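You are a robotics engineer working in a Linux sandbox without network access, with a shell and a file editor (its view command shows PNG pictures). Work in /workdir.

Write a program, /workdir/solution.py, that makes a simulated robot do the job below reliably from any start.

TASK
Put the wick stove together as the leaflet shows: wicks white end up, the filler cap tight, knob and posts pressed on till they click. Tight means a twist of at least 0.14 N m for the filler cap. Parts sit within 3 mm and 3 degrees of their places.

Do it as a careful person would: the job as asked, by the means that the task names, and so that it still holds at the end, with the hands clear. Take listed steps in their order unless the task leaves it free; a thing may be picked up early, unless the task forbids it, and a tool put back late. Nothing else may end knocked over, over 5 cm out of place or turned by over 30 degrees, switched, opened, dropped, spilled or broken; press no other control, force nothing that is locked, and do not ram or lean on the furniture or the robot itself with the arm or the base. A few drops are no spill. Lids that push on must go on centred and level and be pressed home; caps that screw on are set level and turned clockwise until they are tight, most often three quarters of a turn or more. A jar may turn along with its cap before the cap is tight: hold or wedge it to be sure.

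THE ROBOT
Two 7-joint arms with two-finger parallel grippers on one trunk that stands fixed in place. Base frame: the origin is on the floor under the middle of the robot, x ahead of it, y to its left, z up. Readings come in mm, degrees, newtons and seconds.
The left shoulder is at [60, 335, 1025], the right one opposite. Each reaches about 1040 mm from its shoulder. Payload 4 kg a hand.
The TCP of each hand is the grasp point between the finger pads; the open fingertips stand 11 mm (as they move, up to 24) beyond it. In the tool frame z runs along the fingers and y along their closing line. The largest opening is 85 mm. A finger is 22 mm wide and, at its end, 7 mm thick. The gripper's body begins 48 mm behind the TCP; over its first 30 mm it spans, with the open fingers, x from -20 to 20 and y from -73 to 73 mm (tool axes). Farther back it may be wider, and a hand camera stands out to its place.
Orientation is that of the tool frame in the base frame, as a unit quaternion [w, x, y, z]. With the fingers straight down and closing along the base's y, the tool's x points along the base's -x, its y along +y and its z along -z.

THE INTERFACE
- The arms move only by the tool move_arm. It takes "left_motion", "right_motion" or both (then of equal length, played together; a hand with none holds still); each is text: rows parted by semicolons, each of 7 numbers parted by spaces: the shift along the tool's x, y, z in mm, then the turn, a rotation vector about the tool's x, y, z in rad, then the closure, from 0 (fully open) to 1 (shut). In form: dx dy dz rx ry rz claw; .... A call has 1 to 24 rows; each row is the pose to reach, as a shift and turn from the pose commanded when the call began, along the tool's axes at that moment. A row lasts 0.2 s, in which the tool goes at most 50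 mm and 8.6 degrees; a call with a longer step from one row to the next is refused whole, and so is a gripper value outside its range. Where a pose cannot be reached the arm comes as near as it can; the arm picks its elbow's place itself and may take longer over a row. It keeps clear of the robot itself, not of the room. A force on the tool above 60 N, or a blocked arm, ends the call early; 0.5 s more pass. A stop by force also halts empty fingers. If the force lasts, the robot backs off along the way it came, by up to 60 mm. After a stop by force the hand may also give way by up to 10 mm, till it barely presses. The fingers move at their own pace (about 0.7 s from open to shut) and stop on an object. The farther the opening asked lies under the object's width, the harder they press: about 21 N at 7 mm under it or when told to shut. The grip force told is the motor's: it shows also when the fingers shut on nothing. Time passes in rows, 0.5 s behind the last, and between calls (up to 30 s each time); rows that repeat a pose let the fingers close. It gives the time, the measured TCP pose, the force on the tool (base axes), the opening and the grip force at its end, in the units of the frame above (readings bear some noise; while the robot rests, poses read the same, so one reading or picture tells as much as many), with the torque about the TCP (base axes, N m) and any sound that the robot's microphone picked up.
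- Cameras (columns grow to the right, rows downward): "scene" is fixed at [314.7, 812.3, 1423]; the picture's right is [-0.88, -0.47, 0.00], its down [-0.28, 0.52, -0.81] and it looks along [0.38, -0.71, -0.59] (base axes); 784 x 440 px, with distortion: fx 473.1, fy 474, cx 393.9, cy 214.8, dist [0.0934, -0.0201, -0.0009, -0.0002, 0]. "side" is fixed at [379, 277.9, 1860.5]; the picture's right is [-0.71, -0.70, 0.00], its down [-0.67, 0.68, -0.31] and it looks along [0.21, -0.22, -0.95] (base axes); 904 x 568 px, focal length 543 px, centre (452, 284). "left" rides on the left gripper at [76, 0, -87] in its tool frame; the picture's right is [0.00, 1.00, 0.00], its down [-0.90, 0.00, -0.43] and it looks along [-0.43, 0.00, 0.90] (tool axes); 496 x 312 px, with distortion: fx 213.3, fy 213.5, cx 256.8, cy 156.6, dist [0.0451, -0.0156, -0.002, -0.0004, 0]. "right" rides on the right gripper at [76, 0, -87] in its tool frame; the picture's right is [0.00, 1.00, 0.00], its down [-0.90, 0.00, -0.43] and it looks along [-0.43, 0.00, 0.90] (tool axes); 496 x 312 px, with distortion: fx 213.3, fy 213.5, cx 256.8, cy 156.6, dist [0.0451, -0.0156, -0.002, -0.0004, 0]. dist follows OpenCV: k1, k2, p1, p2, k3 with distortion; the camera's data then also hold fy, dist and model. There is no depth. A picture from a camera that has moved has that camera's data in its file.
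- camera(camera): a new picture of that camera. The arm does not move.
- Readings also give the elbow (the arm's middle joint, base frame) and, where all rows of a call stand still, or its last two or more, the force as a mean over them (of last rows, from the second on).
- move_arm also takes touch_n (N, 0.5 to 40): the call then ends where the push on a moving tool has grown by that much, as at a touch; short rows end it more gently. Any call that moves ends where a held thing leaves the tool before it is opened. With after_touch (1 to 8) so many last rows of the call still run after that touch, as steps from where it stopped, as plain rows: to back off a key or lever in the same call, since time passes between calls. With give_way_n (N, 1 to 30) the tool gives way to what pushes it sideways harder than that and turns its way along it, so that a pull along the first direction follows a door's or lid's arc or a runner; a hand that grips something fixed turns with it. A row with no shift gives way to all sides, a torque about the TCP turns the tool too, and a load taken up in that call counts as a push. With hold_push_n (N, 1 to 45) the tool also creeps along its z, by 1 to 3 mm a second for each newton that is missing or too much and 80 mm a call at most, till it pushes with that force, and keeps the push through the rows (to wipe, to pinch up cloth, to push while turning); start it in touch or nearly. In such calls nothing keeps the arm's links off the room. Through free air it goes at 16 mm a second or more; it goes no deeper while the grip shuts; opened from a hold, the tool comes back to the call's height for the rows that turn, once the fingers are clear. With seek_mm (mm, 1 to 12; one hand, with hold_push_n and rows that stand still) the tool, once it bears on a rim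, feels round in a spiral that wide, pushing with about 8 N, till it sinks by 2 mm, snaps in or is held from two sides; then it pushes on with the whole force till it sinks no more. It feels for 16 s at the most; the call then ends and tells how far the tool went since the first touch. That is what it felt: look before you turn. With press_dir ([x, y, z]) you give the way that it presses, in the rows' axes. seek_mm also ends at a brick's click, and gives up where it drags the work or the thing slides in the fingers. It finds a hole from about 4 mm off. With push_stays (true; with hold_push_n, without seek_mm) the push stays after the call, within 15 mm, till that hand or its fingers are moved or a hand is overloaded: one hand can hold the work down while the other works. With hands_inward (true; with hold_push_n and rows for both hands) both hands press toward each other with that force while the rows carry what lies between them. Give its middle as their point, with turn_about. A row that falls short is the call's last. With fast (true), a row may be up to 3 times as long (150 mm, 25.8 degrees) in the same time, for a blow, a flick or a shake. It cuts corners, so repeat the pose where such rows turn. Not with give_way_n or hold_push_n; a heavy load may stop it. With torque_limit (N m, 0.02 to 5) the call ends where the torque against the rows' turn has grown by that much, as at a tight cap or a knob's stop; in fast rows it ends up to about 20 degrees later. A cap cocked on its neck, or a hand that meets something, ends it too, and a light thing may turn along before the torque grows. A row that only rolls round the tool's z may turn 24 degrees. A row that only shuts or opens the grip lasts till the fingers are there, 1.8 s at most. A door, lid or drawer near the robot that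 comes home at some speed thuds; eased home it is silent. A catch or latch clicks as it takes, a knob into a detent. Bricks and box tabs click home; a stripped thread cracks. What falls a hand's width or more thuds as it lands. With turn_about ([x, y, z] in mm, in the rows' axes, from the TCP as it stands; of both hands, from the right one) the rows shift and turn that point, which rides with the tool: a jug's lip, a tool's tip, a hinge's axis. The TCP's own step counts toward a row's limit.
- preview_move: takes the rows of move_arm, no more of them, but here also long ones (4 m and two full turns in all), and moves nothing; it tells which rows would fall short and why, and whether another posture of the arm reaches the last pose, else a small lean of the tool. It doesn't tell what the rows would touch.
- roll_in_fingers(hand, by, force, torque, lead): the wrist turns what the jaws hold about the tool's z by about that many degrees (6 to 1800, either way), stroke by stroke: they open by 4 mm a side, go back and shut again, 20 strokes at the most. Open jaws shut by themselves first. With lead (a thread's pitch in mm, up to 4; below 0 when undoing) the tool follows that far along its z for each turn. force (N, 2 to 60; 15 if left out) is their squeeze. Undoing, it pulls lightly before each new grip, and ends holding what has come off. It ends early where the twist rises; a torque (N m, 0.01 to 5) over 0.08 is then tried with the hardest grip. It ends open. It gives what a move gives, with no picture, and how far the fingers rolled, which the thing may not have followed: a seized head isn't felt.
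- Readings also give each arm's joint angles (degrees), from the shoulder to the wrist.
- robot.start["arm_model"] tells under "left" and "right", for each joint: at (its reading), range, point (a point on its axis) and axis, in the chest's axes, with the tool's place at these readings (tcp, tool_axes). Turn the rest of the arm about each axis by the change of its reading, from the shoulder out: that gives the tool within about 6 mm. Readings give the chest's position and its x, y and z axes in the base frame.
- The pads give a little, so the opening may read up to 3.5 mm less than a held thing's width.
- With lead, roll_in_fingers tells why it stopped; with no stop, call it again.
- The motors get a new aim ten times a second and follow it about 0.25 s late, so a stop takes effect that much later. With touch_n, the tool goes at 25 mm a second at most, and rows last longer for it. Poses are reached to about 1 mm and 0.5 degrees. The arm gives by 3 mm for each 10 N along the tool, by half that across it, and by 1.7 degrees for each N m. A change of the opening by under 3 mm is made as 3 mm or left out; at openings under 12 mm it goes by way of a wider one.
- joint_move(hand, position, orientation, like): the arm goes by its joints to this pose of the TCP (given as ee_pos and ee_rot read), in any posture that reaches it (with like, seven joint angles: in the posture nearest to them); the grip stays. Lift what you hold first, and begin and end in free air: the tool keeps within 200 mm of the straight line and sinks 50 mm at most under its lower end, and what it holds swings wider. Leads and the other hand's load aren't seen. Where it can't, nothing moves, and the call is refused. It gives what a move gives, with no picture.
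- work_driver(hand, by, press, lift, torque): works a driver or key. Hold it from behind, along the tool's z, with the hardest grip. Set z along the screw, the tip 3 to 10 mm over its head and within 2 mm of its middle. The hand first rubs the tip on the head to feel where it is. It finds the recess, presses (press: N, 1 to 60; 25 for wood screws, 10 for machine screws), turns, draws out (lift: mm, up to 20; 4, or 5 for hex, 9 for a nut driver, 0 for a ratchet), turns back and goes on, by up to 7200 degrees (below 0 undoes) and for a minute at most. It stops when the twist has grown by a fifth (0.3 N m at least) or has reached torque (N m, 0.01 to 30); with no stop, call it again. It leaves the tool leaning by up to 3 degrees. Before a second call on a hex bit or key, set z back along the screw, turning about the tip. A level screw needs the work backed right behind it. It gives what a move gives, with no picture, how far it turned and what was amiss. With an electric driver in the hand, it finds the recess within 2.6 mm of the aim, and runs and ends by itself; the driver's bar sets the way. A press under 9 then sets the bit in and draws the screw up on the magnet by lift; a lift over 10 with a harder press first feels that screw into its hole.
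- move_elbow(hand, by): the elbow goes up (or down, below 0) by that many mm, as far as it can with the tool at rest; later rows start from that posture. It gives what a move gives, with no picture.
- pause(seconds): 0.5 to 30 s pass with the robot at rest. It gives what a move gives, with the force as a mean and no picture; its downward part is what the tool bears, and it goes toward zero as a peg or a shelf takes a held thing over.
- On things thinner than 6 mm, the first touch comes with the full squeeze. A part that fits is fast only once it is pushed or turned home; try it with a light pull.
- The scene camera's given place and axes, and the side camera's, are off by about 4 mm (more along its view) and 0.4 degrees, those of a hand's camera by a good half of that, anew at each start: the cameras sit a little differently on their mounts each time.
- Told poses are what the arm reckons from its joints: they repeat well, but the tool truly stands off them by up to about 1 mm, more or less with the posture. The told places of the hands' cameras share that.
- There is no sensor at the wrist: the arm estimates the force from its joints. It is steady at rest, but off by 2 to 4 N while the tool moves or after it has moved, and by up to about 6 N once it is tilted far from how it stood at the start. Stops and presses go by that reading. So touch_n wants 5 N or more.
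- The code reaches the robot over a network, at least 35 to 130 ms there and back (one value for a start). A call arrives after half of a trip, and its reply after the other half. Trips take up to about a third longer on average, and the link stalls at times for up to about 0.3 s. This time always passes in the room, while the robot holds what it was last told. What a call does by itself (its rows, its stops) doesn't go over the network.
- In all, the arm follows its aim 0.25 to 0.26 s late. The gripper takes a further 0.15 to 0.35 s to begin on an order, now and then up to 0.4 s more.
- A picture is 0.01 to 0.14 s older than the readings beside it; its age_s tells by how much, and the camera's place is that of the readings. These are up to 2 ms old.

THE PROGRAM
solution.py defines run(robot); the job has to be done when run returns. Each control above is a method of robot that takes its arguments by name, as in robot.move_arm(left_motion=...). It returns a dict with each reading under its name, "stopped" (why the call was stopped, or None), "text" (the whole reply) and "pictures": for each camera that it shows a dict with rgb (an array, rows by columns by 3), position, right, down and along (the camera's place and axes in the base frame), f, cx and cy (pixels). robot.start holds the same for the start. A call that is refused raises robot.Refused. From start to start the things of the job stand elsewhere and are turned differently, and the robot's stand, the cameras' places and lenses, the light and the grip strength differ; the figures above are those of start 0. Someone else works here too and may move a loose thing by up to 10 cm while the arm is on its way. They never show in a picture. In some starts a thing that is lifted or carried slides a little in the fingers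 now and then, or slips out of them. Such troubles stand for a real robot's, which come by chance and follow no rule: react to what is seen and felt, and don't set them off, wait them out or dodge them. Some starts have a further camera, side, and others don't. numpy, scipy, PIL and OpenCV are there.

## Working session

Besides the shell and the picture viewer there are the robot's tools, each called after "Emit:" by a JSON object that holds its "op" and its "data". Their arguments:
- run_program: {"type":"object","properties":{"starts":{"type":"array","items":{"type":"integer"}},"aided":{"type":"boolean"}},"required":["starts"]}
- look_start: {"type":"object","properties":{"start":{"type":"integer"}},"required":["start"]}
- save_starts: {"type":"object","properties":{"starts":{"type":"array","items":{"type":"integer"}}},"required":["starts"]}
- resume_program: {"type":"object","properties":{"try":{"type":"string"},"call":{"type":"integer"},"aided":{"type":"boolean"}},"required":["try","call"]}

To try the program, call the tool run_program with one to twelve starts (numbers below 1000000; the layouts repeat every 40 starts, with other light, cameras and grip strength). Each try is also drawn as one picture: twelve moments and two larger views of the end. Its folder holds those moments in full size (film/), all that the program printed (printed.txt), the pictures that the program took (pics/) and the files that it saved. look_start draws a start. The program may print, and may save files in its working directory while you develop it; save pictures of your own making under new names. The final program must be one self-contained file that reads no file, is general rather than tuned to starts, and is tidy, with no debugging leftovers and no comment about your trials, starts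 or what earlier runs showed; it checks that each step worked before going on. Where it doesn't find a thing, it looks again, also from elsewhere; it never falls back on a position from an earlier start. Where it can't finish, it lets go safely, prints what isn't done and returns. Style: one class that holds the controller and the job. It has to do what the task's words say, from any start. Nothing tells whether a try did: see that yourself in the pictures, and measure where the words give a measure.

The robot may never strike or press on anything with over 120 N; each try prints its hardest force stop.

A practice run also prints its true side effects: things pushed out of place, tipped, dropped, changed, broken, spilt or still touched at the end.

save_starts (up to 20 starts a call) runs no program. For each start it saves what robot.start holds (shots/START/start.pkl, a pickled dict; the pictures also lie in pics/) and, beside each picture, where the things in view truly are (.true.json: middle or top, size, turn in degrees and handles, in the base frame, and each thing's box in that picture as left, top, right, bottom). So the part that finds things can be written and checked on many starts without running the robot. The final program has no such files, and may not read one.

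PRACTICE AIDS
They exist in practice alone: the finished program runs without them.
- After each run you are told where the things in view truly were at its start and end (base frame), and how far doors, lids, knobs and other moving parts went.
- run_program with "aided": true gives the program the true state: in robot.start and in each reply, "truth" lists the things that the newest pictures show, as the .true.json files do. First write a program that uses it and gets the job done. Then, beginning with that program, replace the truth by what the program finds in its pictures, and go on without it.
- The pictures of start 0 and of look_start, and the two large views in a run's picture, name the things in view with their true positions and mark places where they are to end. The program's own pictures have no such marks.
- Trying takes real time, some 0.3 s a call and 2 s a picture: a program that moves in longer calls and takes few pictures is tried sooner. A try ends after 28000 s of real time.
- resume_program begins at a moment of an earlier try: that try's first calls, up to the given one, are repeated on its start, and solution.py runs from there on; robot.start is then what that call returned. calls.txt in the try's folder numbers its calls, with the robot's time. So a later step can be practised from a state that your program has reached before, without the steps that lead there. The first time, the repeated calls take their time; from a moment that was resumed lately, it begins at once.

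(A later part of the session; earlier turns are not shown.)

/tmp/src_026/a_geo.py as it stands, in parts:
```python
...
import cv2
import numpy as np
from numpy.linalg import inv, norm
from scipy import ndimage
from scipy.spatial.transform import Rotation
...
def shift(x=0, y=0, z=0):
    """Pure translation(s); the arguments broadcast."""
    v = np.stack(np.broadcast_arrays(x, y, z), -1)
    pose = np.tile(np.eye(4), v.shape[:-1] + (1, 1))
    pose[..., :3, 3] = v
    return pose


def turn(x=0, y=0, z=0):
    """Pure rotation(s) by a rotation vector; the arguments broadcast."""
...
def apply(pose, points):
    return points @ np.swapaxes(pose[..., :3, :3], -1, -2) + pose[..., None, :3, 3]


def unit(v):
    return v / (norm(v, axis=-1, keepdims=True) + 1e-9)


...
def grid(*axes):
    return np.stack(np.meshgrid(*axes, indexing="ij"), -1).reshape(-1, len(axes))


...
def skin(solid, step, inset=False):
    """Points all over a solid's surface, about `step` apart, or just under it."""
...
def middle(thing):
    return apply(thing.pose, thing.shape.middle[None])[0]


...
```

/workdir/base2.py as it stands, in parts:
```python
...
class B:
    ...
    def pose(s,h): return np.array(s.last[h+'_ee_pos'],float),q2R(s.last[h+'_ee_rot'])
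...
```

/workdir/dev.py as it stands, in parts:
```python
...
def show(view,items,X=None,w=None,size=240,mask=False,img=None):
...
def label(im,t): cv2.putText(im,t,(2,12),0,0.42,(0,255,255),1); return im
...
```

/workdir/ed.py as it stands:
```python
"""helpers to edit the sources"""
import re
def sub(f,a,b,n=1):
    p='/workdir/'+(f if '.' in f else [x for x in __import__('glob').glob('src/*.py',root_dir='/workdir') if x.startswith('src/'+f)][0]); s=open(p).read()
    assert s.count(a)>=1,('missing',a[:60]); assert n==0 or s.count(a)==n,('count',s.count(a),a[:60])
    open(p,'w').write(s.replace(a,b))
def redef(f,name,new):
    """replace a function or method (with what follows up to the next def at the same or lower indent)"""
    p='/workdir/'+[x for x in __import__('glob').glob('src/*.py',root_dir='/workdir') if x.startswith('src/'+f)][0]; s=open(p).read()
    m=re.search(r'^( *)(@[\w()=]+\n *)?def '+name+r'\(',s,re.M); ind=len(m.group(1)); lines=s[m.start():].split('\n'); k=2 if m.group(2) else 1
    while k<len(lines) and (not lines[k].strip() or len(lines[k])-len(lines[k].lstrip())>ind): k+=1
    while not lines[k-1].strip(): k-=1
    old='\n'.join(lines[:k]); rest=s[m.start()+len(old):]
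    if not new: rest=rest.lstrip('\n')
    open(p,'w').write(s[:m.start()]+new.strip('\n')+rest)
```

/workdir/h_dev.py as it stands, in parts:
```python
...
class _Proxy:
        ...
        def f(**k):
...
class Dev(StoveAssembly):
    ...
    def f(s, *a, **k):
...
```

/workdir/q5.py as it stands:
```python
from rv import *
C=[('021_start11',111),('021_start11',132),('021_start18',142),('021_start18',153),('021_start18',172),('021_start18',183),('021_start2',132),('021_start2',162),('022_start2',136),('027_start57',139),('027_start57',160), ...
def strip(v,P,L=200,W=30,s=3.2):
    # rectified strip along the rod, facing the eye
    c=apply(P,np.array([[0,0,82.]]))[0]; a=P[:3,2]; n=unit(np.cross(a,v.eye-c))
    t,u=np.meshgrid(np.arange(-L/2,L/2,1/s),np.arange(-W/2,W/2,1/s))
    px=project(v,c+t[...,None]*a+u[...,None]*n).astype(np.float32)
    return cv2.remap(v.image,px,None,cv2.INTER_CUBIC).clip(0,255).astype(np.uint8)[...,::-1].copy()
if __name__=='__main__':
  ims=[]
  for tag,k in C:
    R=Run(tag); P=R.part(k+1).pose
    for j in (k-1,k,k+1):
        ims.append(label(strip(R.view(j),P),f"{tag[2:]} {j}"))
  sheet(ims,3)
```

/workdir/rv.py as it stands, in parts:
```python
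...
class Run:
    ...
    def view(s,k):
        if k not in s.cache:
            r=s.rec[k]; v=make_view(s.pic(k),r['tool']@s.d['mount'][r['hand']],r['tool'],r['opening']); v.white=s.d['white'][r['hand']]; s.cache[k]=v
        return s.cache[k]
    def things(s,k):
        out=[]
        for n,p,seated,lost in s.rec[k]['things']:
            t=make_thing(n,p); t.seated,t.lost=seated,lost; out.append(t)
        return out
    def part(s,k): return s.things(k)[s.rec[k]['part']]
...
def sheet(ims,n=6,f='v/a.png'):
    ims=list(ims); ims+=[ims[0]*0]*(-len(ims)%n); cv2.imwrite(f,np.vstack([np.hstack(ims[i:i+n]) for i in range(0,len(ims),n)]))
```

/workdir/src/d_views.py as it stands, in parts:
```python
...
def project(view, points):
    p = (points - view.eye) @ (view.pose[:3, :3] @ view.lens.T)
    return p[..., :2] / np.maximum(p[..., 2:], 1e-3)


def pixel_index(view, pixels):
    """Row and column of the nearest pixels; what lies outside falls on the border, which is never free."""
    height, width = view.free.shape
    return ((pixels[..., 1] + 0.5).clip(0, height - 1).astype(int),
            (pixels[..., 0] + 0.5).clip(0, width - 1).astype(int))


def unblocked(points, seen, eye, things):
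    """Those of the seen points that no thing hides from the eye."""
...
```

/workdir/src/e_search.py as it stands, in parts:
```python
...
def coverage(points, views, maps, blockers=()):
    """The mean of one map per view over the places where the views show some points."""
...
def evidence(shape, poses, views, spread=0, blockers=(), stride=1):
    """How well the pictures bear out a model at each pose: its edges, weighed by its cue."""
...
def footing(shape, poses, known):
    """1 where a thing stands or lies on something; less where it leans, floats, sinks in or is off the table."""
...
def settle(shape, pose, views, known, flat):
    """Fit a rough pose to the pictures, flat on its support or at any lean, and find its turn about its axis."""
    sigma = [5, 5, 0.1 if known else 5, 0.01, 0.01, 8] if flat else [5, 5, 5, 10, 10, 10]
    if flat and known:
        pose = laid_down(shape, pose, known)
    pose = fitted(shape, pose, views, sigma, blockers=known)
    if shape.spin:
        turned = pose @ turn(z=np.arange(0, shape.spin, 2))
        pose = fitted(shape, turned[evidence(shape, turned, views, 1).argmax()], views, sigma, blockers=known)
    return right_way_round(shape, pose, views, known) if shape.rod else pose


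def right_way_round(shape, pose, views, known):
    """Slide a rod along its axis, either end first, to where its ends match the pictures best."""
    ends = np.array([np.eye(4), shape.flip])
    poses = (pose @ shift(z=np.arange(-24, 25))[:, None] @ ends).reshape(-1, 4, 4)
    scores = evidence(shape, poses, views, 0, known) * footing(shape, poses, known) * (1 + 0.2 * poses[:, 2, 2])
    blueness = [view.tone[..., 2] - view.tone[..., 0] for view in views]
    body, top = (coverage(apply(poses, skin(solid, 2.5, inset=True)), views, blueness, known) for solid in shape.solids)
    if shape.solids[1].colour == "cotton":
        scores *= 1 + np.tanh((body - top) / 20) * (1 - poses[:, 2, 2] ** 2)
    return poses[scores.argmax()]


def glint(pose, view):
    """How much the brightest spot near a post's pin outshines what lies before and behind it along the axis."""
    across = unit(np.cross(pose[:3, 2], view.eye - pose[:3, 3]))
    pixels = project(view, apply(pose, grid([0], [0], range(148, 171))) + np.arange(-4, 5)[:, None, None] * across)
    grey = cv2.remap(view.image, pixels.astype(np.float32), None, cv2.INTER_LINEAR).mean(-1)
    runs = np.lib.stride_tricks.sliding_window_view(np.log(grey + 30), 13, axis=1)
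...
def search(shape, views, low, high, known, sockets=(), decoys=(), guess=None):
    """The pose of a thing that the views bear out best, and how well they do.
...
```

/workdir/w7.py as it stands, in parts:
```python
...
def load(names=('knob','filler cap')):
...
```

```bash
cd /workdir && awk '/^92[0-9] /{f=1} /^95[2-9] /{f=0} f' runs/029_start130/moves.txt | cut -c1-260 | sed 's/J\[[^]]*\]//' | head -60;  awk '/DROP post/{f=1} f' runs/029_start140/log.txt | cut -c1-190 | grep -v "find_in_holes False\|register" | head -60
```

```text
920 t2128.2 move_ r n6  p[504.4, -409.6, 947.9] F[-0.2, -1.3, 1.3] w28.1 f0.0  
921 t2129.4 move_ r n2 {'touch_n': 10} p[504.4, -410.2, 935.6] F[0.5, -2.0, 0.9] w28.1 f0.1  
923 t2130.6 move_ r n2  p[504.3, -410.4, 926.2] F[-1.2, -2.3, -0.5] w28.1 f0.0  
924 t2133.2 move_ r n10 {'touch_n': 7} p[504.0, -409.7, 891.0] F[0.6, -1.8, -0.4] w28.1 f0.1  
925 t2134.8 move_ r n2  p[504.0, -409.7, 891.1] F[0.4, -1.8, 0.0] w12.0 f36.2  
#  pick ev0.2 moved[ 0.6  0.2 -0.1] w12.0 f36.2 err[ -81.3 -306.8  -58.3] T0/161
926 t2137.6 move_ r n11  p[505.0, -409.9, 1070.9] F[-0.5, -2.7, 0.1] w12.0 f36.4  
927 t2140.8 move_ r n13  p[473.8, -19.1, 1077.0] F[-2.1, -2.2, 1.2] w12.0 f37.0  
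928 t2145.4 move_ r n6 {'touch_n': 10} p[473.3, -20.6, 979.7] F[-0.7, -1.2, 0.9] w12.0 f36.5  
929 t2146.8 move_ r n4  p[443.5, -19.6, 980.4] F[-0.7, -1.0, -0.4] w12.0 f36.9  
#    sight hold[-0.3  0.2  0.2]r[-0.1 -0.1  0. ] err[-142.3   83.3   30.8] T0/161
931 t2148.6 move_ r n4  p[473.2, -19.2, 980.4] F[-1.1, -0.6, 0.0] w12.0 f36.7  
932 t2149.8 move_ r n3 {'touch_n': 7} p[473.5, -19.3, 975.7] F[-0.1, -0.6, -0.2] w12.0 f36.8  
#   register [0.9 1.8 0. ]r[-0.  0. -0.] err[-111.9   84.1   26.1] T0/161
934 t2150.9 move_ r n2 {'touch_n': 7} p[474.8, -17.8, 972.5] F[-1.0, -2.2, -1.0] w12.0 f37.1  
935 t2152.9 move_ r n22 {'touch_n': 7} p[474.4, -18.2, 969.0] F[0.2, -1.0, 1.0] w12.0 f36.5  ['stopped in row 7 (right hand): TOUCH']
#    tap True z77.5 F[0.2, -1.0, 1.0]
936 t2153.8 move_ r n2  p[474.4, -18.2, 972.8] F[0.1, 0.0, 0.9] w12.0 f37.1  
937 t2154.8 move_ r n2 {'touch_n': 7} p[472.0, -17.6, 972.9] F[-0.7, -1.9, -0.1] w12.0 f36.8  
938 t2159.7 move_ r n23 {'touch_n': 7} p[472.6, -17.7, 952.9] F[0.5, -2.5, 0.0] w12.0 f36.9  ['stopped in row 21 (right hand): TOUCH']
#    tap True z61.4 F[0.5, -2.5, 0.0]
939 t2164.2 move_ r n23 {'touch_n': 26} p[473.7, -17.8, 951.6] F[-1.4, -2.8, 1.5] w12.0 f36.8  ['stopped in row 20 (right hand): TOUCH']
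#  press False F[-1.4, -2.8, 1.5]
940 t2165.6 move_ r n2  p[473.1, -17.0, 952.0] F[0.2, -2.2, 1.5] w20.8 f0.1  
941 t2167.4 move_ r n6  p[472.5, -17.3, 997.2] F[-0.9, -2.4, -0.4] w20.8 f0.1  
#  confirm ev0.24 misfit0.16 err[-112.2   84.2    3.7] T0/161
943 t2168.8 move_ r n2  p[472.2, -17.3, 1018.0] F[-1.6, -0.8, 0.6] w20.8 f0.2  
944 t2170.2 move_ r n2  p[473.9, -20.3, 1034.3] F[-0.3, -0.9, -0.4] w23.6 f0.0  
945 t2171.2 move_ r n2 {'touch_n': 10} p[475.0, -20.8, 1031.8] F[-0.8, -0.3, 1.0] w23.6 f0.1  
946 t2174.4 move_ r n13 {'touch_n': 7} p[473.6, -20.6, 986.9] F[-0.7, -1.0, 0.8] w23.6 f0.0  
947 t2175.8 move_ r n2  p[473.5, -20.6, 986.9] F[-0.7, -1.0, 0.9] w6.8 f37.1  
948 t2177.4 move_ r n8 {'touch_n': 7} p[474.1, -19.8, 986.7] F[-0.6, -0.9, 0.2] w6.8 f36.9  ['stopped in row 5 (right hand): TOUCH']
949 t2182.6 move_ r n23 {'touch_n': 26} p[475.7, -18.9, 983.0] F[0.0, -1.3, 25.9] w6.8 f37.0  
#   press False F[0.0, -1.3, 25.9]
950 t2183.6 move_ r n2  p[472.8, -21.4, 982.7] F[0.2, -1.1, 8.8] w6.8 f36.4  
# TROUBLE secure>press_from_above the arm didn't get there {'ev': 0.24, 's': 0.59}
951 t2186.9 move_ r n7  p[487.2, -33.8, 1021.7] F[0.3, -1.9, 1.5] w85.2 f0.0  
852/231 DROP post [ -19.9 -156.7  246. ]
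852/231 TROUBLE bring>insert>travel it slipped out of the fingers {'ev': 0.21, 's': 0.3}
874/241 TROUBLE bring>locate it isn't where it seemed to be {'ev': 0.21, 's': 0.1}
902/253 TROUBLE bring>locate it isn't where it seemed to be {'ev': 0.08, 's': 0.06}
902/253  plan_fitting post right c2.6 w12/28 pitch30 at[  2.5   4.4 157.8] drop0
908/254  pick ev0.21 moved[ 0.9 -0.9  0.1] w11.8 f28.2 err[-415.1   -7.8   90.9] T1/90
910/254 DROP post [ -82.4 -217.9  150.8]
910/254 TROUBLE bring>insert>travel it slipped out of the fingers {'ev': 0.21, 's': 0.06}
937/264  locate post [ -63.3 -270.6   40.9] T90 {'ev': 0.21, 's': 0.45} err[-418.8   71.2   49.7] T90/90 cpu47
937/264  plan_fitting post right c3.6 w12/28 pitch60 at[ 7.6 -4.4 89.1] drop0
945/265  pick ev0.16 moved[ 0.2 -0.4 -1.6] w11.8 f27.8 err[-419.1   70.8   49.2] T89/90
948/265 TROUBLE bring>insert>travel the hand met something on its way {'ev': 0.16, 's': 0.45}
987/277  locate post [ -68.5 -269.7   29.2] T73 {'ev': 0.06, 's': 0.52} err[-424.3   72.6   36.8] T73/90 cpu51
987/277  plan_fitting post right c2.8 w12/28 pitch60 at[ 8.5 -2.3 89.1] drop0
994/278  pick ev0.29 moved[ 0.9 -0.8 -2.2] w11.5 f28.2 err[-424.4   72.1   36.1] T72/90
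999/279    sight hold[ 2.  -4.  -5.4]r[ 1.   3.8 -2.3] err[-442.9  354.1  180.3] T5/90
1004/280    tap True z87.5 F[1.3, 0.1, 2.4]
1007/280    tap True z75.6 F[1.5, -2.4, -2.0]
1010/280    tap True z82.4 F[1.9, -0.6, -1.4]
1013/280    tap True z65.7 F[1.3, 3.5, 0.2]
1014/280  press False F[-4.1, -1.5, 20.8]
1017/280    ! ['heard: thud']
1018/281 TROUBLE bring>confirm it can't be seen on its seat {'ev': 0.06, 's': 0.52}
1018/281 GAVE UP post
1018/281  plan_fitting post right c0.7 w12/28 pitch15 at[  1.3   2.3 147.8] drop0
1026/282  pick ev0.14 moved[-0.8  0.9  0.6] w11.8 f27.8 err[-415.9  -47.    91.4] T0/90
1027/282    ! ['heard: thud']
1027/282 DROP post [ -60.6 -388.5  262. ]
1027/282 TROUBLE bring>insert>travel it slipped out of the fingers {'ev': 0.14, 's': 0.52}
1031/284   find_in_holes True {'ev': 0.05, 's': 0.52}
1031/284  locate post [ -61.1 -387.8   81.9] T1 {'ev': 0.05, 's': 0.52} err[-416.4  -46.1   90.7] T1/90
1031/284  plan_fitting post right c0.7 w12/28 pitch15 at[ -2.6   0.  147.8] drop0
1034/285 TROUBLE bring>pick it is no longer in its place {'ev': 0.09, 's': 0.52}
1039/287   find_in_holes True {'ev': 0.06, 's': 0.52}
1039/287  locate post [ -61.1 -387.9   81.9] T0 {'ev': 0.06, 's': 0.52} err[-416.4  -46.1   90.7] T0/90
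1039/287  plan_fitting post right c0.7 w12/28 pitch15 at[ -2.6  -0.  147.8] drop0
1045/288  pick ev0.13 moved[-0.6  1.  -0.1] w11.8 f28.0 err[-416.7  -45.8   90.6] T0/90
1050/289    sight hold[ 1.7 -2.1  1. ]r[0.8 0.5 0.2] err[-479.6  343.3  178.9] T1/90
1055/290    tap True z76.9 F[0.2, 0.0, -0.5]
1058/290    tap True z76.9 F[-1.0, -0.8, 0.4]
1061/290    tap True z76.6 F[-0.2, -1.2, 1.2]
1064/290    tap True z77.0 F[-0.6, -0.7, 1.2]
1067/290    tap True z76.5 F[1.0, -0.5, -0.7]
1070/290    tap True z76.6 F[0.4, -0.2, 0.6]
1073/290    tap True z76.6 F[0.1, 0.0, 1.0]
1077/291    sight hold[ 4.5 -2.   8.6]r[0.7 2.7 0.2] err[-477.7  343.1  173.1] T3/90
1082/292    tap True z69.1 F[0.6, -1.3, 0.3]
1083/292  press False F[1.3, -1.0, 20.9]
1087/293 TROUBLE bring>confirm it can't be seen on its seat {'ev': 0.03, 's': 0.52}
1119/305  locate post [-208.9    6.4    6.2] T90 {'ev': 0.08, 's': 0.53} err[-564.3  347.9   15. ] T90/90 cpu69
1119/305  plan_fitting post none
1119/305   plan_aside right c7.3 o28 pitch90 at[23.2  0.  84. ] to[-242. -540.   -6.] drop0 cpu52
1128/306   pick ev0.16 moved[ 0.8 -1.4  1.4] w11.5 f27.7 err[-563.7  347.3   13. ] T93/90
1134/306  lay_aside done cpu52
1162/316  locate post [-160.8 -543.1   -6.2] T90 {'ev': 0.16, 's': 0.63} err[-516.1 -201.4    2.6] T90/90 cpu57
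1162/316  plan_fitting post right c4.9 w12/28 pitch60 at[21.5  0.  87.9] drop0
1171/317  pick ev0.24 moved[ 1.1  0.3 -5.1] w11.8 f28.0 err[-515.1 -201.4   -1.1] T89/90
1176/318    sight hold[-0.5  0.5 -0.2]r[-0.2 -0.4 -0.3] err[-295.6  279.   179.4] T1/90
1181/319    tap True z59.9 F[0.9, -0.3, 1.6]
1182/319    ! ['heard: snap']
```

```bash
cd /workdir && cat > q10.py <<'E'
from rv import *
ims=[]
for tag,ks in [('029_start130',(217,218,219,220,221,222,223,224)),('029_start140',(282,283,284,285,288,289,290,291))]:
    R=Run(tag)
    for k in ks:
        t=R.part(k); X=apply(t.pose,np.array([[0,0,120]]))[0]
        if 'find_in_holes' in R.rec[k]['why']: X=apply(R.part(k+2).pose,np.array([[0,0,120]]))[0]
        ims.append(label(show(R.view(k),[],X,150,370),f"{k} {R.rec[k]['why'][-1]}"))
sheet(ims,4)
E
python q10.py
```

```text
(no output)
```

View /workdir/v/a.png

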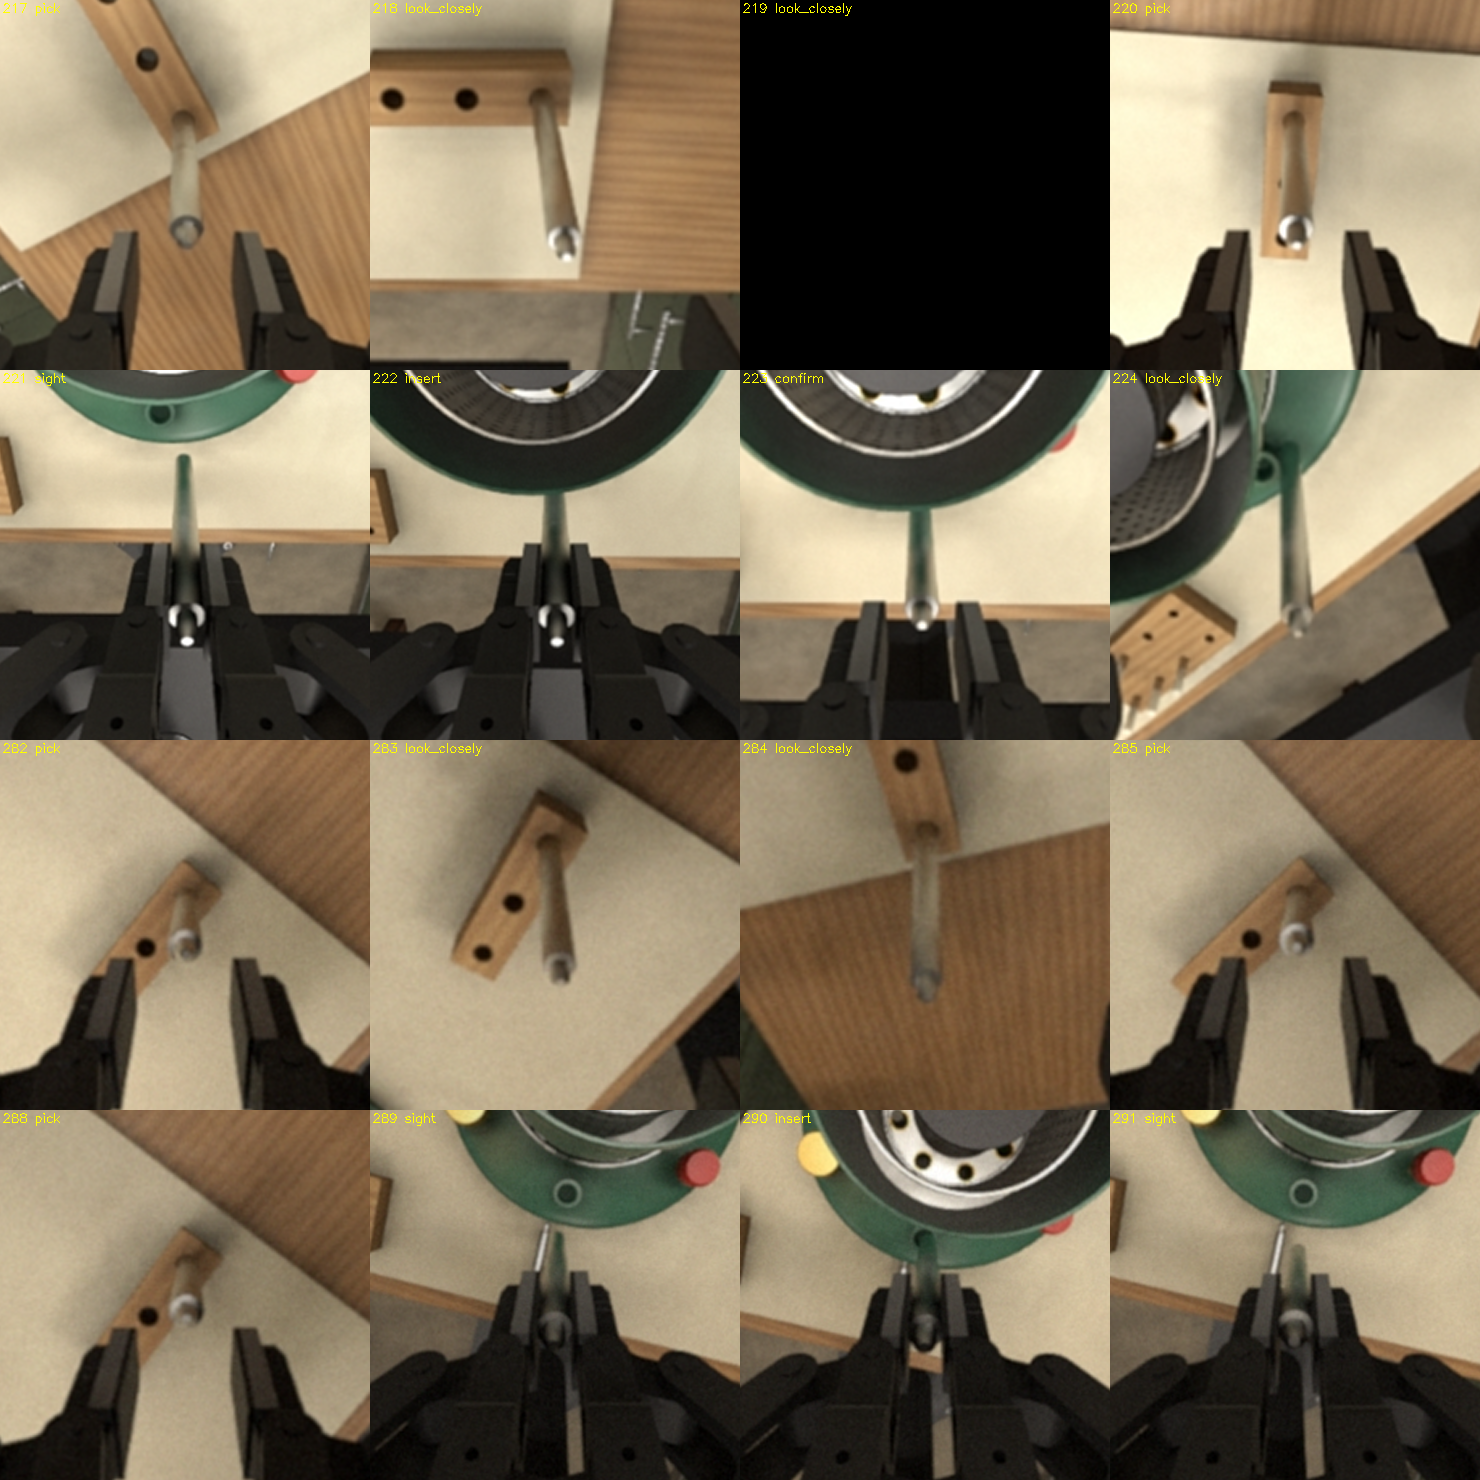

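```bash
cd /workdir && cp -r src /tmp/src_029 && cat src/d_views.py | sed -n 60,144p && cat dev.py | head -40 && cat lib.py
```

```text
            x, y, _ = np.moveaxis(eye - solid.pose[:3, 3], -1, 0)
            bearing = np.degrees(np.arctan2(y, x))
            spread = np.degrees(np.arccos(np.minimum(solid.outer / np.hypot(x, y), 1)))
            for x, y in (polar(solid.outer, bearing - spread), polar(solid.outer, bearing + spread)):
                edges.append(np.stack(np.broadcast_arrays(x + solid.pose[0, 3], y + solid.pose[1, 3], *side.T[2:]), -1))
    edges = np.concatenate(edges, -2)
    points = apply(poses, edges[..., :3])
    pixels = project(view, points)
    steps = 10 * (project(view, apply(poses, edges[..., :3] + 0.1 * edges[..., 3:])) - pixels)
    exposed = unblocked(points, view.free[pixel_index(view, pixels)], view.eye, blockers)
    seen = exposed.copy()
    for solid in shape.solids:
        seen &= ~hides(solid, edges[..., :3], eye)
    normals = unit(steps[..., ::-1] * [1, -1])
    full = norm(edges[..., 3:], axis=-1) * view.lens[0, 0] / norm(eye - shape.middle, axis=-1)
    if shape.plain:
        beyond = normals @ np.swapaxes(pixels, -1, -2) - (normals * pixels).sum(-1, keepdims=True)
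        outermost = np.minimum(beyond.max(-1), -beyond.min(-1)) < 0.4
        seen, full = seen & outermost, norm(steps, axis=-1) * outermost
    return Record(points=points, pixels=pixels, normals=normals, seen=seen,
                  lengths=norm(steps, axis=-1) * seen, exposed=(full * exposed).sum(-1), whole=full.sum(-1))


def nearest_edges(view, pixels, normals, reach):
    """The offsets along the normals at which the picture has an edge, and the edges' contrast."""
    steps = np.arange(-reach - 2.5, reach + 2.51, 0.5)
    profile = 0
    for aside in (-1, 0, 1):
        spots = (pixels + aside * normals[:, ::-1] * [1, -1])[:, None] + steps[:, None] * normals[:, None]
        profile = profile + cv2.remap(view.tone, spots.astype(np.float32), None, cv2.INTER_CUBIC) / 3
    slope = 2 * norm(ndimage.gaussian_filter1d(profile, 1.3, axis=1, order=1), axis=2)
    before, here, after = slope[:, :-2], slope[:, 1:-1], slope[:, 2:]
    steps = steps[1:-1]
    peaks = here * (here >= before) * (here > after) * (abs(steps) <= reach) * np.exp(-0.5 * (steps / reach) ** 2)
    best = np.arange(len(pixels)), peaks.argmax(1)
    bend = np.minimum(before[best] - 2 * here[best] + after[best], -1e-6)
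    return steps[best[1]] + (0.25 * (before[best] - after[best]) / bend).clip(-0.5, 0.5), peaks[best]


def fit(things, views, sigma, reaches=(4, 3, 2, 1.5, 1.5), blockers=(), pivot=None):
    """The small common motion of some things that lays their edges on those of the pictures.

    sigma tells how far they may stray: along and about the axes of `pivot`.
    """
    pivot = shift(*middle(things[0])) if pivot is None else pivot
    axes, stiffness, change = pivot[:3, :3], np.diag(1 / np.square(sigma)), np.zeros(6)
    motion = np.eye(4)
    for reach in reaches:
        slopes, offsets, weights = [np.zeros((0, 6))], [[]], [[]]
        for view, thing in product(views, things):
            edges = outline(thing.shape, motion @ thing.pose, view, [other for other in blockers if other is not thing])
            if not edges.seen.any():
                continue
            points, pixels, normals = edges.points[edges.seen], edges.pixels[edges.seen], edges.normals[edges.seen]
            offset, contrast = nearest_edges(view, pixels, normals, reach)
            pull = 10 * ((project(view, points + 0.1 * axes.T[:, None]) - pixels) * normals).sum(-1).T
            slopes.append(np.c_[pull, np.radians(np.cross((points - pivot[:3, 3]) @ axes, pull))])
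            offsets.append(offset)
            weights.append(contrast ** 2 / (contrast ** 2 + 25) * np.minimum(edges.lengths[edges.seen] / 2, 1))
        slopes, offsets, weights = (np.concatenate(v) for v in (slopes, offsets, weights))
        offsets = offsets + slopes @ change
        for scale in (reach, reach / 2, reach / 3, reach / 3):
            weighted = slopes.T * weights / (1 + ((offsets - slopes @ change) / scale) ** 2)
            change = np.linalg.solve(weighted @ slopes + stiffness, weighted @ offsets)
        motion = pivot @ shift(*change[:3]) @ turn(*change[3:]) @ inv(pivot)
    return motion


def fitted(shape, pose, views, sigma, **options):
    return fit([Record(shape=shape, pose=pose)], views, sigma, **options) @ pose


def calibrate(pictures, opening):
    """Where a hand's camera truly sits in the tool frame, from the open fingers in its pictures."""
    tip, edges = fingertip(opening), []
    for y in (-opening / 2, opening / 2):
        s = np.sign(y)
        edges += [line((-11, y, tip - 33), (-11, y, tip - 6), 2), line((-7, y, tip), (7, y, tip), 2),
                  line((9.6, y + 2 * s, tip - 1.8), (9.6, y + 5 * s, tip - 1.8), 0.8),
                  line((11, y + 6.5 * s, tip - 5), (11, y + 6.5 * s, tip - 30), 2.5),
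                  line((11, y + 2 * s, tip - 37.5), (11, y + 5.5 * s, tip - 37.5), 0.8)]
    views = [make_view(picture, CAMERA, None, opening) for picture in pictures]
    fingers = Record(solids=[], edges=np.concatenate(edges), middle=np.zeros(3), plain=False)
    return inv(fitted(fingers, np.eye(4), views, [3] * 3 + [0.1] * 3, pivot=CAMERA,
                      reaches=(12, 10, 8, 6, 4, 3, 2, 1.5, 1.2, 1.2))) @ CAMERA
import pickle,glob,numpy as np,cv2
from mont import mont
from t3 import proj
DS={int(f.split('start')[1].split('/')[0]):f for f in sorted(glob.glob('runs/01[56]_*/shots.pkl'))}
def load(s): return pickle.load(open(DS[s],'rb'))
def cropat(v,X,w,size=160):
    u=proj(v,X); w=w*v['f']/np.linalg.norm(v['position']-X)
    M=np.array([[size/w,0,size/2-u[0]*size/w],[0,size/w,size/2-u[1]*size/w]])
    return cv2.warpAffine(v['rgb'][:,:,::-1],M,(size,size),flags=cv2.INTER_CUBIC)
from lib import *
np.set_printoptions(precision=2,suppress=True,linewidth=200)
def campose(v):
    C=np.eye(4);C[:3]=np.column_stack([v[k] for k in ('right','down','along','position')]); return C
def prep(s,mode='tool'):
    d=load(s); d['mount']={}
    for h in HANDS:
        V=[v for v in d['shots'] if v['cam']==h and v['width']>84][:3]
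        d['mount'][h]=calibrate(V,V[0]['width'])
    for v in d['shots']:
        if v['cam'] not in HANDS: continue
        T=campose(v)@inv(CAMERA)
        if mode=='tool': T[:3,3]=v['tool'][:3,3]
        v['T']=T; v['view']=make_view(v,T@d['mount'][v['cam']],T,v['width']); v['view'].hand=v['cam']
    return d
def show(view,items,X=None,w=None,size=240,mask=False,img=None):
    im=(view.image[:,:,::-1] if img is None else np.dstack([img*255]*3)).clip(0,255).astype(np.uint8).copy()
    if mask: im[~view.free]=im[~view.free]//2+np.array([100,0,0],np.uint8)
    if X is None: M=np.array([[1.,0,0],[0,1,0]]); sz=im.shape[1::-1]
    else:
        u=project(view,np.array(X,float)); k=size/(w*view.lens[0,0]/norm(view.eye-X)); M=np.array([[k,0,size/2-u[0]*k],[0,k,size/2-u[1]*k]]); sz=(size,size)
    im=cv2.warpAffine(im,M,sz,flags=cv2.INTER_CUBIC)
    for shape,pose,*c in items:
        e=outline(shape,pose,view); px,seen=e.pixels,e.seen
        for p in px[seen]@M[:,:2].T+M[:,2]: cv2.circle(im,tuple((p*16).astype(int)),14,c[0] if c else (255,0,255),-1,cv2.LINE_AA,4)
    return im
def label(im,t): cv2.putText(im,t,(2,12),0,0.42,(0,255,255),1); return im
NAME={'stove wick':'wick','wick knob':'knob','support post':'post'}
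def whiten(d):
    for h in HANDS:
        V=[v['view'] for v in d['shots'] if v['cam']==h]; W=board_colour(V[:2])
import glob
exec(compile(''.join(open(f).read() for f in sorted(glob.glob('/workdir/src/[a-g]_*.py'))),'src','exec'))
```

```bash
cd /workdir && python - <<'E'
from ed import *
redef('e','right_way_round','''
def right_way_round(shape, pose, views, known):
    """Slide a rod along its axis, either end first, to where its ends match the pictures best.

    When it lies, a wick's white end is less blue than its steel, and a post's round pin has a glint.
    """
    ends = np.array([np.eye(4), shape.flip])
    poses = (pose @ shift(z=np.arange(-24, 25))[:, None] @ ends).reshape(-1, 4, 4)
    scores = evidence(shape, poses, views, 0, known) * footing(shape, poses, known) * (1 + 0.2 * poses[:, 2, 2] ** 3)
    if shape.solids[1].colour == "cotton":
        blueness = [view.tone[..., 2] - view.tone[..., 0] for view in views]
        body, top = (coverage(apply(poses, skin(part, 2.5, inset=True)), views, blueness, known) for part in shape.solids)
        cue = np.tanh((body - top) / 20)
    else:
        cue = 2 * np.tanh(sum(glint(poses, view, known) for view in views))
    return poses[np.argmax(scores * (1 + cue * (1 - poses[:, 2, 2] ** 2)))]
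''')
redef('e','glint','''
def glint(poses, view, known):
    """How much the brightest spot on a post's pin outshines what lies on every side of it, at each pose."""
    across = unit(np.cross(poses[0, :3, 2], view.eye - poses[0, :3, 3]))
    axis = apply(poses, grid([0], [0], range(153, 169)))
    pixels = project(view, axis[:, :, None] + np.arange(-7, 8)[:, None] * across)
    grey = cv2.remap(view.image, pixels.reshape(len(poses), -1, 2).astype(np.float32), None, cv2.INTER_LINEAR)
    patches = sliding_window_view(np.log(grey.mean(-1) + 30).reshape(pixels.shape[:-1]), (11, 11), (1, 2))
    sides = [patches[..., :5, 5], patches[..., 6:, 5], patches[..., 5, :5], patches[..., 5, 6:]]
    excess = (patches[..., 5, 5] - np.min(sides, -1).max(0)).max((1, 2))
    shown = unblocked(axis, view.free[pixel_index(view, project(view, axis))], view.eye, known).all(1)
    return np.maximum(excess - 0.05, 0) * shown
''')
sub('a','import numpy as np\n','import numpy as np\nfrom numpy.lib.stride_tricks import sliding_window_view\n')
E
head -30 src/a_geo.py
cat > q11.py <<'E'
from q5 import *
import q5,q9,time
ims=[]
for tag,k in q5.C+q9.C:
    R=Run(tag)
    if k+1 not in R.rec: continue
    t=R.part(k+1); P=t.pose
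    if t.name!='post': continue
    V=[R.view(j) for j in (k-1,k)]; T=R.things(k+1); known=[x for i,x in enumerate(T) if i!=R.rec[k+1]['part'] and not x.lost]
    if evidence(t.shape,P,V,0,known)<0.2: continue
    Q=right_way_round(t.shape,P,V,known); d=inv(P)@Q
    g=[glint(np.array([Q,Q@t.shape.flip@shift(z=9)]),v,known) for v in V]
    ims.append(label(strip(V[int(g[1][0]>g[0][0])],Q,200,26,1.9),f"{tag[9:]} {k} {'FLIP' if d[2,2]<0 else ''} {apply(d,t.shape.middle[None])[0,2]-82:.0f} {g[0]} {g[1]}"))
sheet(ims,4)
E
python q11.py
```

```text
"""Put the wick stove together with two arms and their hand cameras.

Every thing is a rigid model made of tubes and boxes. The same models serve to
find the things in the pictures and to keep the hands clear of them. Lengths
are in mm, angles in degrees, and a pose is a 4 x 4 matrix in the base frame.
"""
from contextlib import suppress
from functools import lru_cache
from itertools import combinations, islice, product
from types import SimpleNamespace as Record

import cv2
import numpy as np
from numpy.lib.stride_tricks import sliding_window_view
from numpy.linalg import inv, norm
from scipy import ndimage
from scipy.spatial.transform import Rotation


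# ------------------------------------------------------------------ poses

def shift(x=0, y=0, z=0):
    """Pure translation(s); the arguments broadcast."""
    v = np.stack(np.broadcast_arrays(x, y, z), -1)
    pose = np.tile(np.eye(4), v.shape[:-1] + (1, 1))
    pose[..., :3, 3] = v
    return pose


def turn(x=0, y=0, z=0):
```

View /workdir/v/a.png

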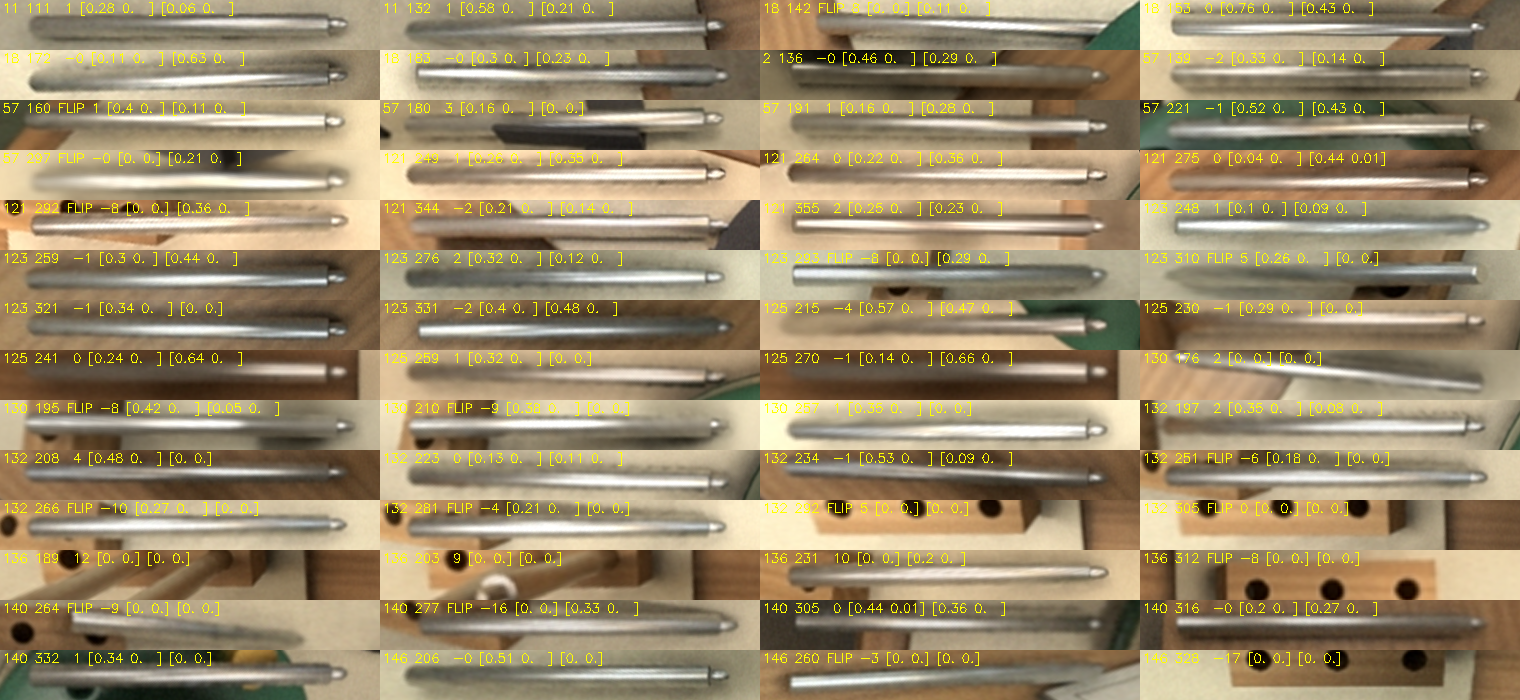

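```bash
cd /workdir && python - <<'E'
import glob,re,collections
rows=[]
for d in sorted(glob.glob('runs/02[2-9]_start*')):
    try: L=open(d+'/log.txt').read().split('\n')
    except: continue
    cur=None;f=None
    for l in L:
        m=re.search(r'plan_fitting (\w+( \w+)?) (left|right).*pitch(\d+)',l)
        if m: cur=m.group(1); pitch=m.group(4)
        m=re.search(r' pick .* f([\d.]+)',l)
        if m: f=float(m.group(1))
        m=re.match(r'\d+/\d+  press (\w+) F\[.*, (.*)\]',l)
        if m: rows.append((cur,f,m.group(1),m.group(2),pitch,d[5:]))
for n in ('post','knob'):
    print(n,'ok',len([r for r in rows if r[0]==n and r[2]=='True']), sorted(round(r[1]) for r in rows if r[0]==n and r[2]=='True')[:40])
    print([r[1:] for r in rows if r[0]==n and r[2]=='False'])
E
```

```text
post ok 146 [20, 20, 20, 21, 21, 21, 21, 21, 21, 22, 22, 22, 22, 22, 23, 23, 24, 24, 24, 24, 24, 24, 24, 25, 25, 25, 25, 26, 26, 26, 26, 26, 26, 26, 26, 26, 27, 27, 27, 27]
[(28.8, 'False', '18.2', '60', '027_start57'), (29.2, 'False', '25.0', '15', '027_start57'), (29.1, 'False', '21.8', '15', '027_start57'), (28.8, 'False', '19.6', '30', '027_start57'), (33.7, 'False', '3.0', '15', '029_start121'), (36.7, 'False', '24.7', '60', '029_start130'), (36.9, 'False', '0.3', '60', '029_start130'), (36.2, 'False', '1.5', '0', '029_start130'), (36.5, 'False', '0.5', '0', '029_start130'), (37.0, 'False', '0.6', '0', '029_start130'), (37.2, 'False', '24.6', '60', '029_start130'), (37.2, 'False', '1.3', '0', '029_start130'), (37.0, 'False', '0.5', '15', '029_start130'), (28.2, 'False', '20.8', '60', '029_start140'), (28.0, 'False', '20.9', '15', '029_start140'), (39.7, 'False', '23.3', '45', '029_start146')]
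knob ok 51 [21, 21, 22, 22, 23, 24, 25, 25, 26, 26, 26, 27, 27, 27, 28, 28, 28, 28, 28, 28, 28, 28, 28, 29, 30, 31, 31, 31, 31, 31, 34, 35, 35, 36, 36, 37, 37, 37, 37, 38]
[(28.6, 'False', '20.3', '0', '022_start24'), (33.2, 'False', '4.4', '45', '026_start54')]
```

```bash
cd /workdir && python - <<'E'
import glob,re,pickle,numpy as np
from lib import *
st=pickle.load(open('shots/0/start.pkl','rb')); AM=st['arm_model']; print(AM['left'].keys() if isinstance(AM['left'],dict) else AM['left'])
print(str(AM['left'])[:600])
E
grep -n "def top\|def bottom\|def middle\|def separation\|def unblocked" -A12 src/a_geo.py src/d_views.py | head -90
```

```text
dict_keys(['at', 'range', 'point', 'axis', 'slides', 'tcp', 'tool_axes'])
{'at': [-3.61, 10.52, -28.36, 89.07, 5.05, 81.59, 154.94], 'range': [[-175.0, 175.0], [-126.0, 126.0], [-175.0, 175.0], [2.0, 145.0], [-175.0, 175.0], [-117.0, 117.0], [-175.0, 175.0]], 'point': [[60.0, 330.0, -128.4], [59.7, 335.4, 0.0], [97.6, 344.1, 206.8], [133.3, 340.8, 414.2], [317.5, 247.6, 384.7], [412.3, 203.0, 369.3], [412.6, 202.8, 201.9]], 'axis': [[0.0, 0.0, -1.0], [-0.0629, 0.998, 0.0], [0.1822, 0.0115, 0.9832], [0.4107, 0.9077, -0.0867], [0.8962, -0.4193, -0.1446], [0.4238, 0.9057, 0.0005], [0.0017, -0.0003, -1.0]], 'slides': [False, False, False, False, False, False, False], 't
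src/a_geo.py:138:def separation(things, points, horizon=70):
src/a_geo.py-139-    """Signed distance of points from the nearest of some things, up to the horizon."""
src/a_geo.py-140-    flat = points.reshape(-1, 3)
src/a_geo.py-141-    gaps = np.full(len(flat), float(horizon))
src/a_geo.py-142-    low, high = flat.min(0, initial=np.inf), flat.max(0, initial=-np.inf)
src/a_geo.py-143-    for thing in things:
src/a_geo.py-144-        centre, reach = middle(thing), thing.shape.radius + horizon
src/a_geo.py-145-        if norm(centre - centre.clip(low, high)) < reach:
src/a_geo.py-146-            near = ((flat - centre) ** 2).sum(1) < reach ** 2
src/a_geo.py-147-            local = apply(inv(thing.pose), flat[near])
src/a_geo.py-148-            gaps[near] = np.min([gaps[near]] + [distance(solid, local) for solid in thing.shape.solids], axis=0)
src/a_geo.py-149-    return gaps.reshape(points.shape[:-1])
src/a_geo.py-150-
--
src/a_geo.py:152:def middle(thing):
src/a_geo.py-153-    return apply(thing.pose, thing.shape.middle[None])[0]
src/a_geo.py-154-
src/a_geo.py-155-
src/a_geo.py:156:def bottom(thing):
src/a_geo.py-157-    return apply(thing.pose, thing.shape.points)[:, 2].min()
src/a_geo.py-158-
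src/a_geo.py-159-
src/a_geo.py:160:def top(thing):
src/a_geo.py-161-    return apply(thing.pose, thing.shape.points)[:, 2].max()
--
src/d_views.py:42:def unblocked(points, seen, eye, things):
src/d_views.py-43-    """Those of the seen points that no thing hides from the eye."""
src/d_views.py-44-    for thing in things:
src/d_views.py-45-        back = inv(thing.pose)
src/d_views.py-46-        local, origin = apply(back, points), apply(back, eye[None])[0]
src/d_views.py-47-        near = seen & (norm(np.cross(unit(local - origin), thing.shape.middle - origin), axis=-1) < thing.shape.radius)
src/d_views.py-48-        if near.any():
src/d_views.py-49-            seen[near] = ~np.any([hides(solid, local[near], origin[None]) for solid in thing.shape.solids], axis=0)
src/d_views.py-50-    return seen
src/d_views.py-51-
src/d_views.py-52-
src/d_views.py-53-def outline(shape, poses, view, blockers=(), stride=1):
src/d_views.py-54-    """A model's edges as a view shows them, for one pose or many."""
```

```bash
cd /workdir && cat > q12.py <<'E'
import glob,re,pickle,numpy as np
from lib import *
AM=pickle.load(open('shots/0/start.pkl','rb'))['arm_model']
def fk(h,J):
    m=AM[h]; M=np.eye(4); pts=[]
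    for p,a,q0,q in zip(m['point'],m['axis'],m['at'],J):
        p=np.array(p); pts.append(apply(M,p[None])[0]); M=M@shift(*p)@turn(*(np.array(a)*(q-q0)))@shift(*-p)
    return np.array(pts)+[0,0,1025]
rows=[];cnt=[]
for d in sorted(glob.glob('runs/02[6-9]_start*')):
    try: L=open(d+'/moves.txt').read().split('\n')
    except: continue
    S=None
    for l in L:
        m=re.search(r'take_stock S\[(.*?)\]',l)
        if m: S=np.array(m.group(1).split(),float)
        m=re.match(r'(\d+) t\S+ move_ (\w) .*p(\[.*?\]).*J(\[.*?\])(.*)',l)
        if not m: continue
        h='left' if m.group(2)=='l' else 'right'; s=1 if h=='left' else -1; P=fk(h,eval(m.group(4))); w=P[5]
        dd=norm(w[:2]-[380,-480*s])
        if dd<290: rows.append((round(dd),d[5:],m.group(1),w.round(),'other' in m.group(5)))
        if S is not None and h=='right':
            r=w-S; g=norm(np.maximum([r[0]+310,r[1]+600,r[2]-165],0)); cnt.append((round(g),d[5:],m.group(1),r.round(),'limit' in m.group(5)))
rows.sort(key=lambda r:r[0])
for r in rows[:40]: print(r)
print(len(rows)); cnt.sort(key=lambda r:r[0])
for r in cnt[:12]: print(r)
E
python q12.py
```

```text
(187, '027_start57', '627', array([ 258., -338., 1067.]), False)
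(188, '027_start57', '625', array([ 258., -337., 1079.]), False)
(189, '027_start57', '631', array([ 270., -327., 1034.]), False)
(190, '027_start57', '632', array([ 269., -325., 1070.]), False)
(191, '027_start57', '628', array([ 269., -324., 1041.]), False)
(191, '027_start57', '629', array([ 269., -325., 1029.]), False)
(191, '027_start57', '630', array([ 269., -325., 1029.]), False)
(204, '029_start125', '523', array([ 351.,  279., 1083.]), False)
(212, '026_start78', '119', array([ 286.,  290., 1074.]), False)
(212, '026_start78', '120', array([ 288.,  289., 1025.]), False)
(213, '026_start78', '123', array([ 288.,  289., 1014.]), False)
(213, '026_start78', '125', array([ 288.,  289., 1014.]), False)
(213, '026_start78', '126', array([ 288.,  288., 1003.]), False)
(213, '026_start78', '127', array([ 288.,  288., 1003.]), False)
(215, '026_start78', '122', array([ 293.,  284., 1023.]), False)
(219, '029_start132', '935', array([ 433., -268., 1040.]), False)
(222, '026_start78', '130', array([ 256.,  296., 1043.]), False)
(222, '029_start125', '103', array([ 292., -276., 1128.]), False)
(222, '029_start125', '105', array([ 291., -276., 1194.]), False)
(223, '029_start125', '102', array([ 281., -280., 1194.]), False)
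(224, '029_start132', '1031', array([ 430., -262., 1063.]), False)
(224, '029_start132', '1102', array([ 426., -261., 1205.]), False)
(225, '026_start78', '128', array([ 246.,  300., 1021.]), False)
(225, '029_start132', '934', array([ 443., -263., 1058.]), False)
(226, '029_start132', '1032', array([ 432., -260., 1045.]), False)
(227, '029_start132', '1128', array([ 431., -259., 1057.]), False)
(228, '029_start132', '1005', array([ 437., -259., 1035.]), False)
(228, '029_start132', '1006', array([ 436., -259., 1060.]), False)
(228, '029_start132', '1101', array([ 431., -258., 1038.]), False)
(229, '029_start132', '937', array([ 441., -259., 1030.]), False)
(229, '029_start132', '1129', array([ 426., -256., 1042.]), False)
(235, '029_start132', '1034', array([ 442., -253., 1033.]), False)
(236, '029_start121', '616', array([ 370.,  244., 1066.]), False)
(237, '029_start132', '1131', array([ 438., -251., 1035.]), False)
(240, '026_start58', '43', array([ 340., -243., 1199.]), False)
(241, '026_start58', '46', array([ 343., -242., 1111.]), False)
(242, '026_start58', '49', array([ 340., -241., 1215.]), False)
(243, '026_start58', '47', array([ 342., -240., 1071.]), False)
(243, '026_start58', '48', array([ 342., -240., 1071.]), False)
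(243, '029_start132', '1000', array([ 456., -249., 1041.]), False)
267
(124, '029_start123', '932', array([-276., -656.,  284.]), False)
(125, '029_start123', '929', array([-270., -650.,  284.]), False)
(125, '029_start123', '930', array([-270., -650.,  284.]), False)
(125, '029_start123', '931', array([-270., -650.,  284.]), False)
(143, '029_start125', '50', array([-185., -666.,  234.]), False)
(143, '029_start125', '51', array([-185., -666.,  234.]), False)
(155, '029_start123', '926', array([-291., -668.,  318.]), False)
(155, '029_start123', '928', array([-284., -663.,  318.]), False)
(155, '029_start125', '49', array([-187., -694.,  260.]), False)
(163, '029_start123', '925', array([-291., -668.,  326.]), False)
(164, '029_start125', '47', array([-183., -697.,  269.]), False)
(166, '029_start123', '933', array([-273., -651.,  326.]), False)
```

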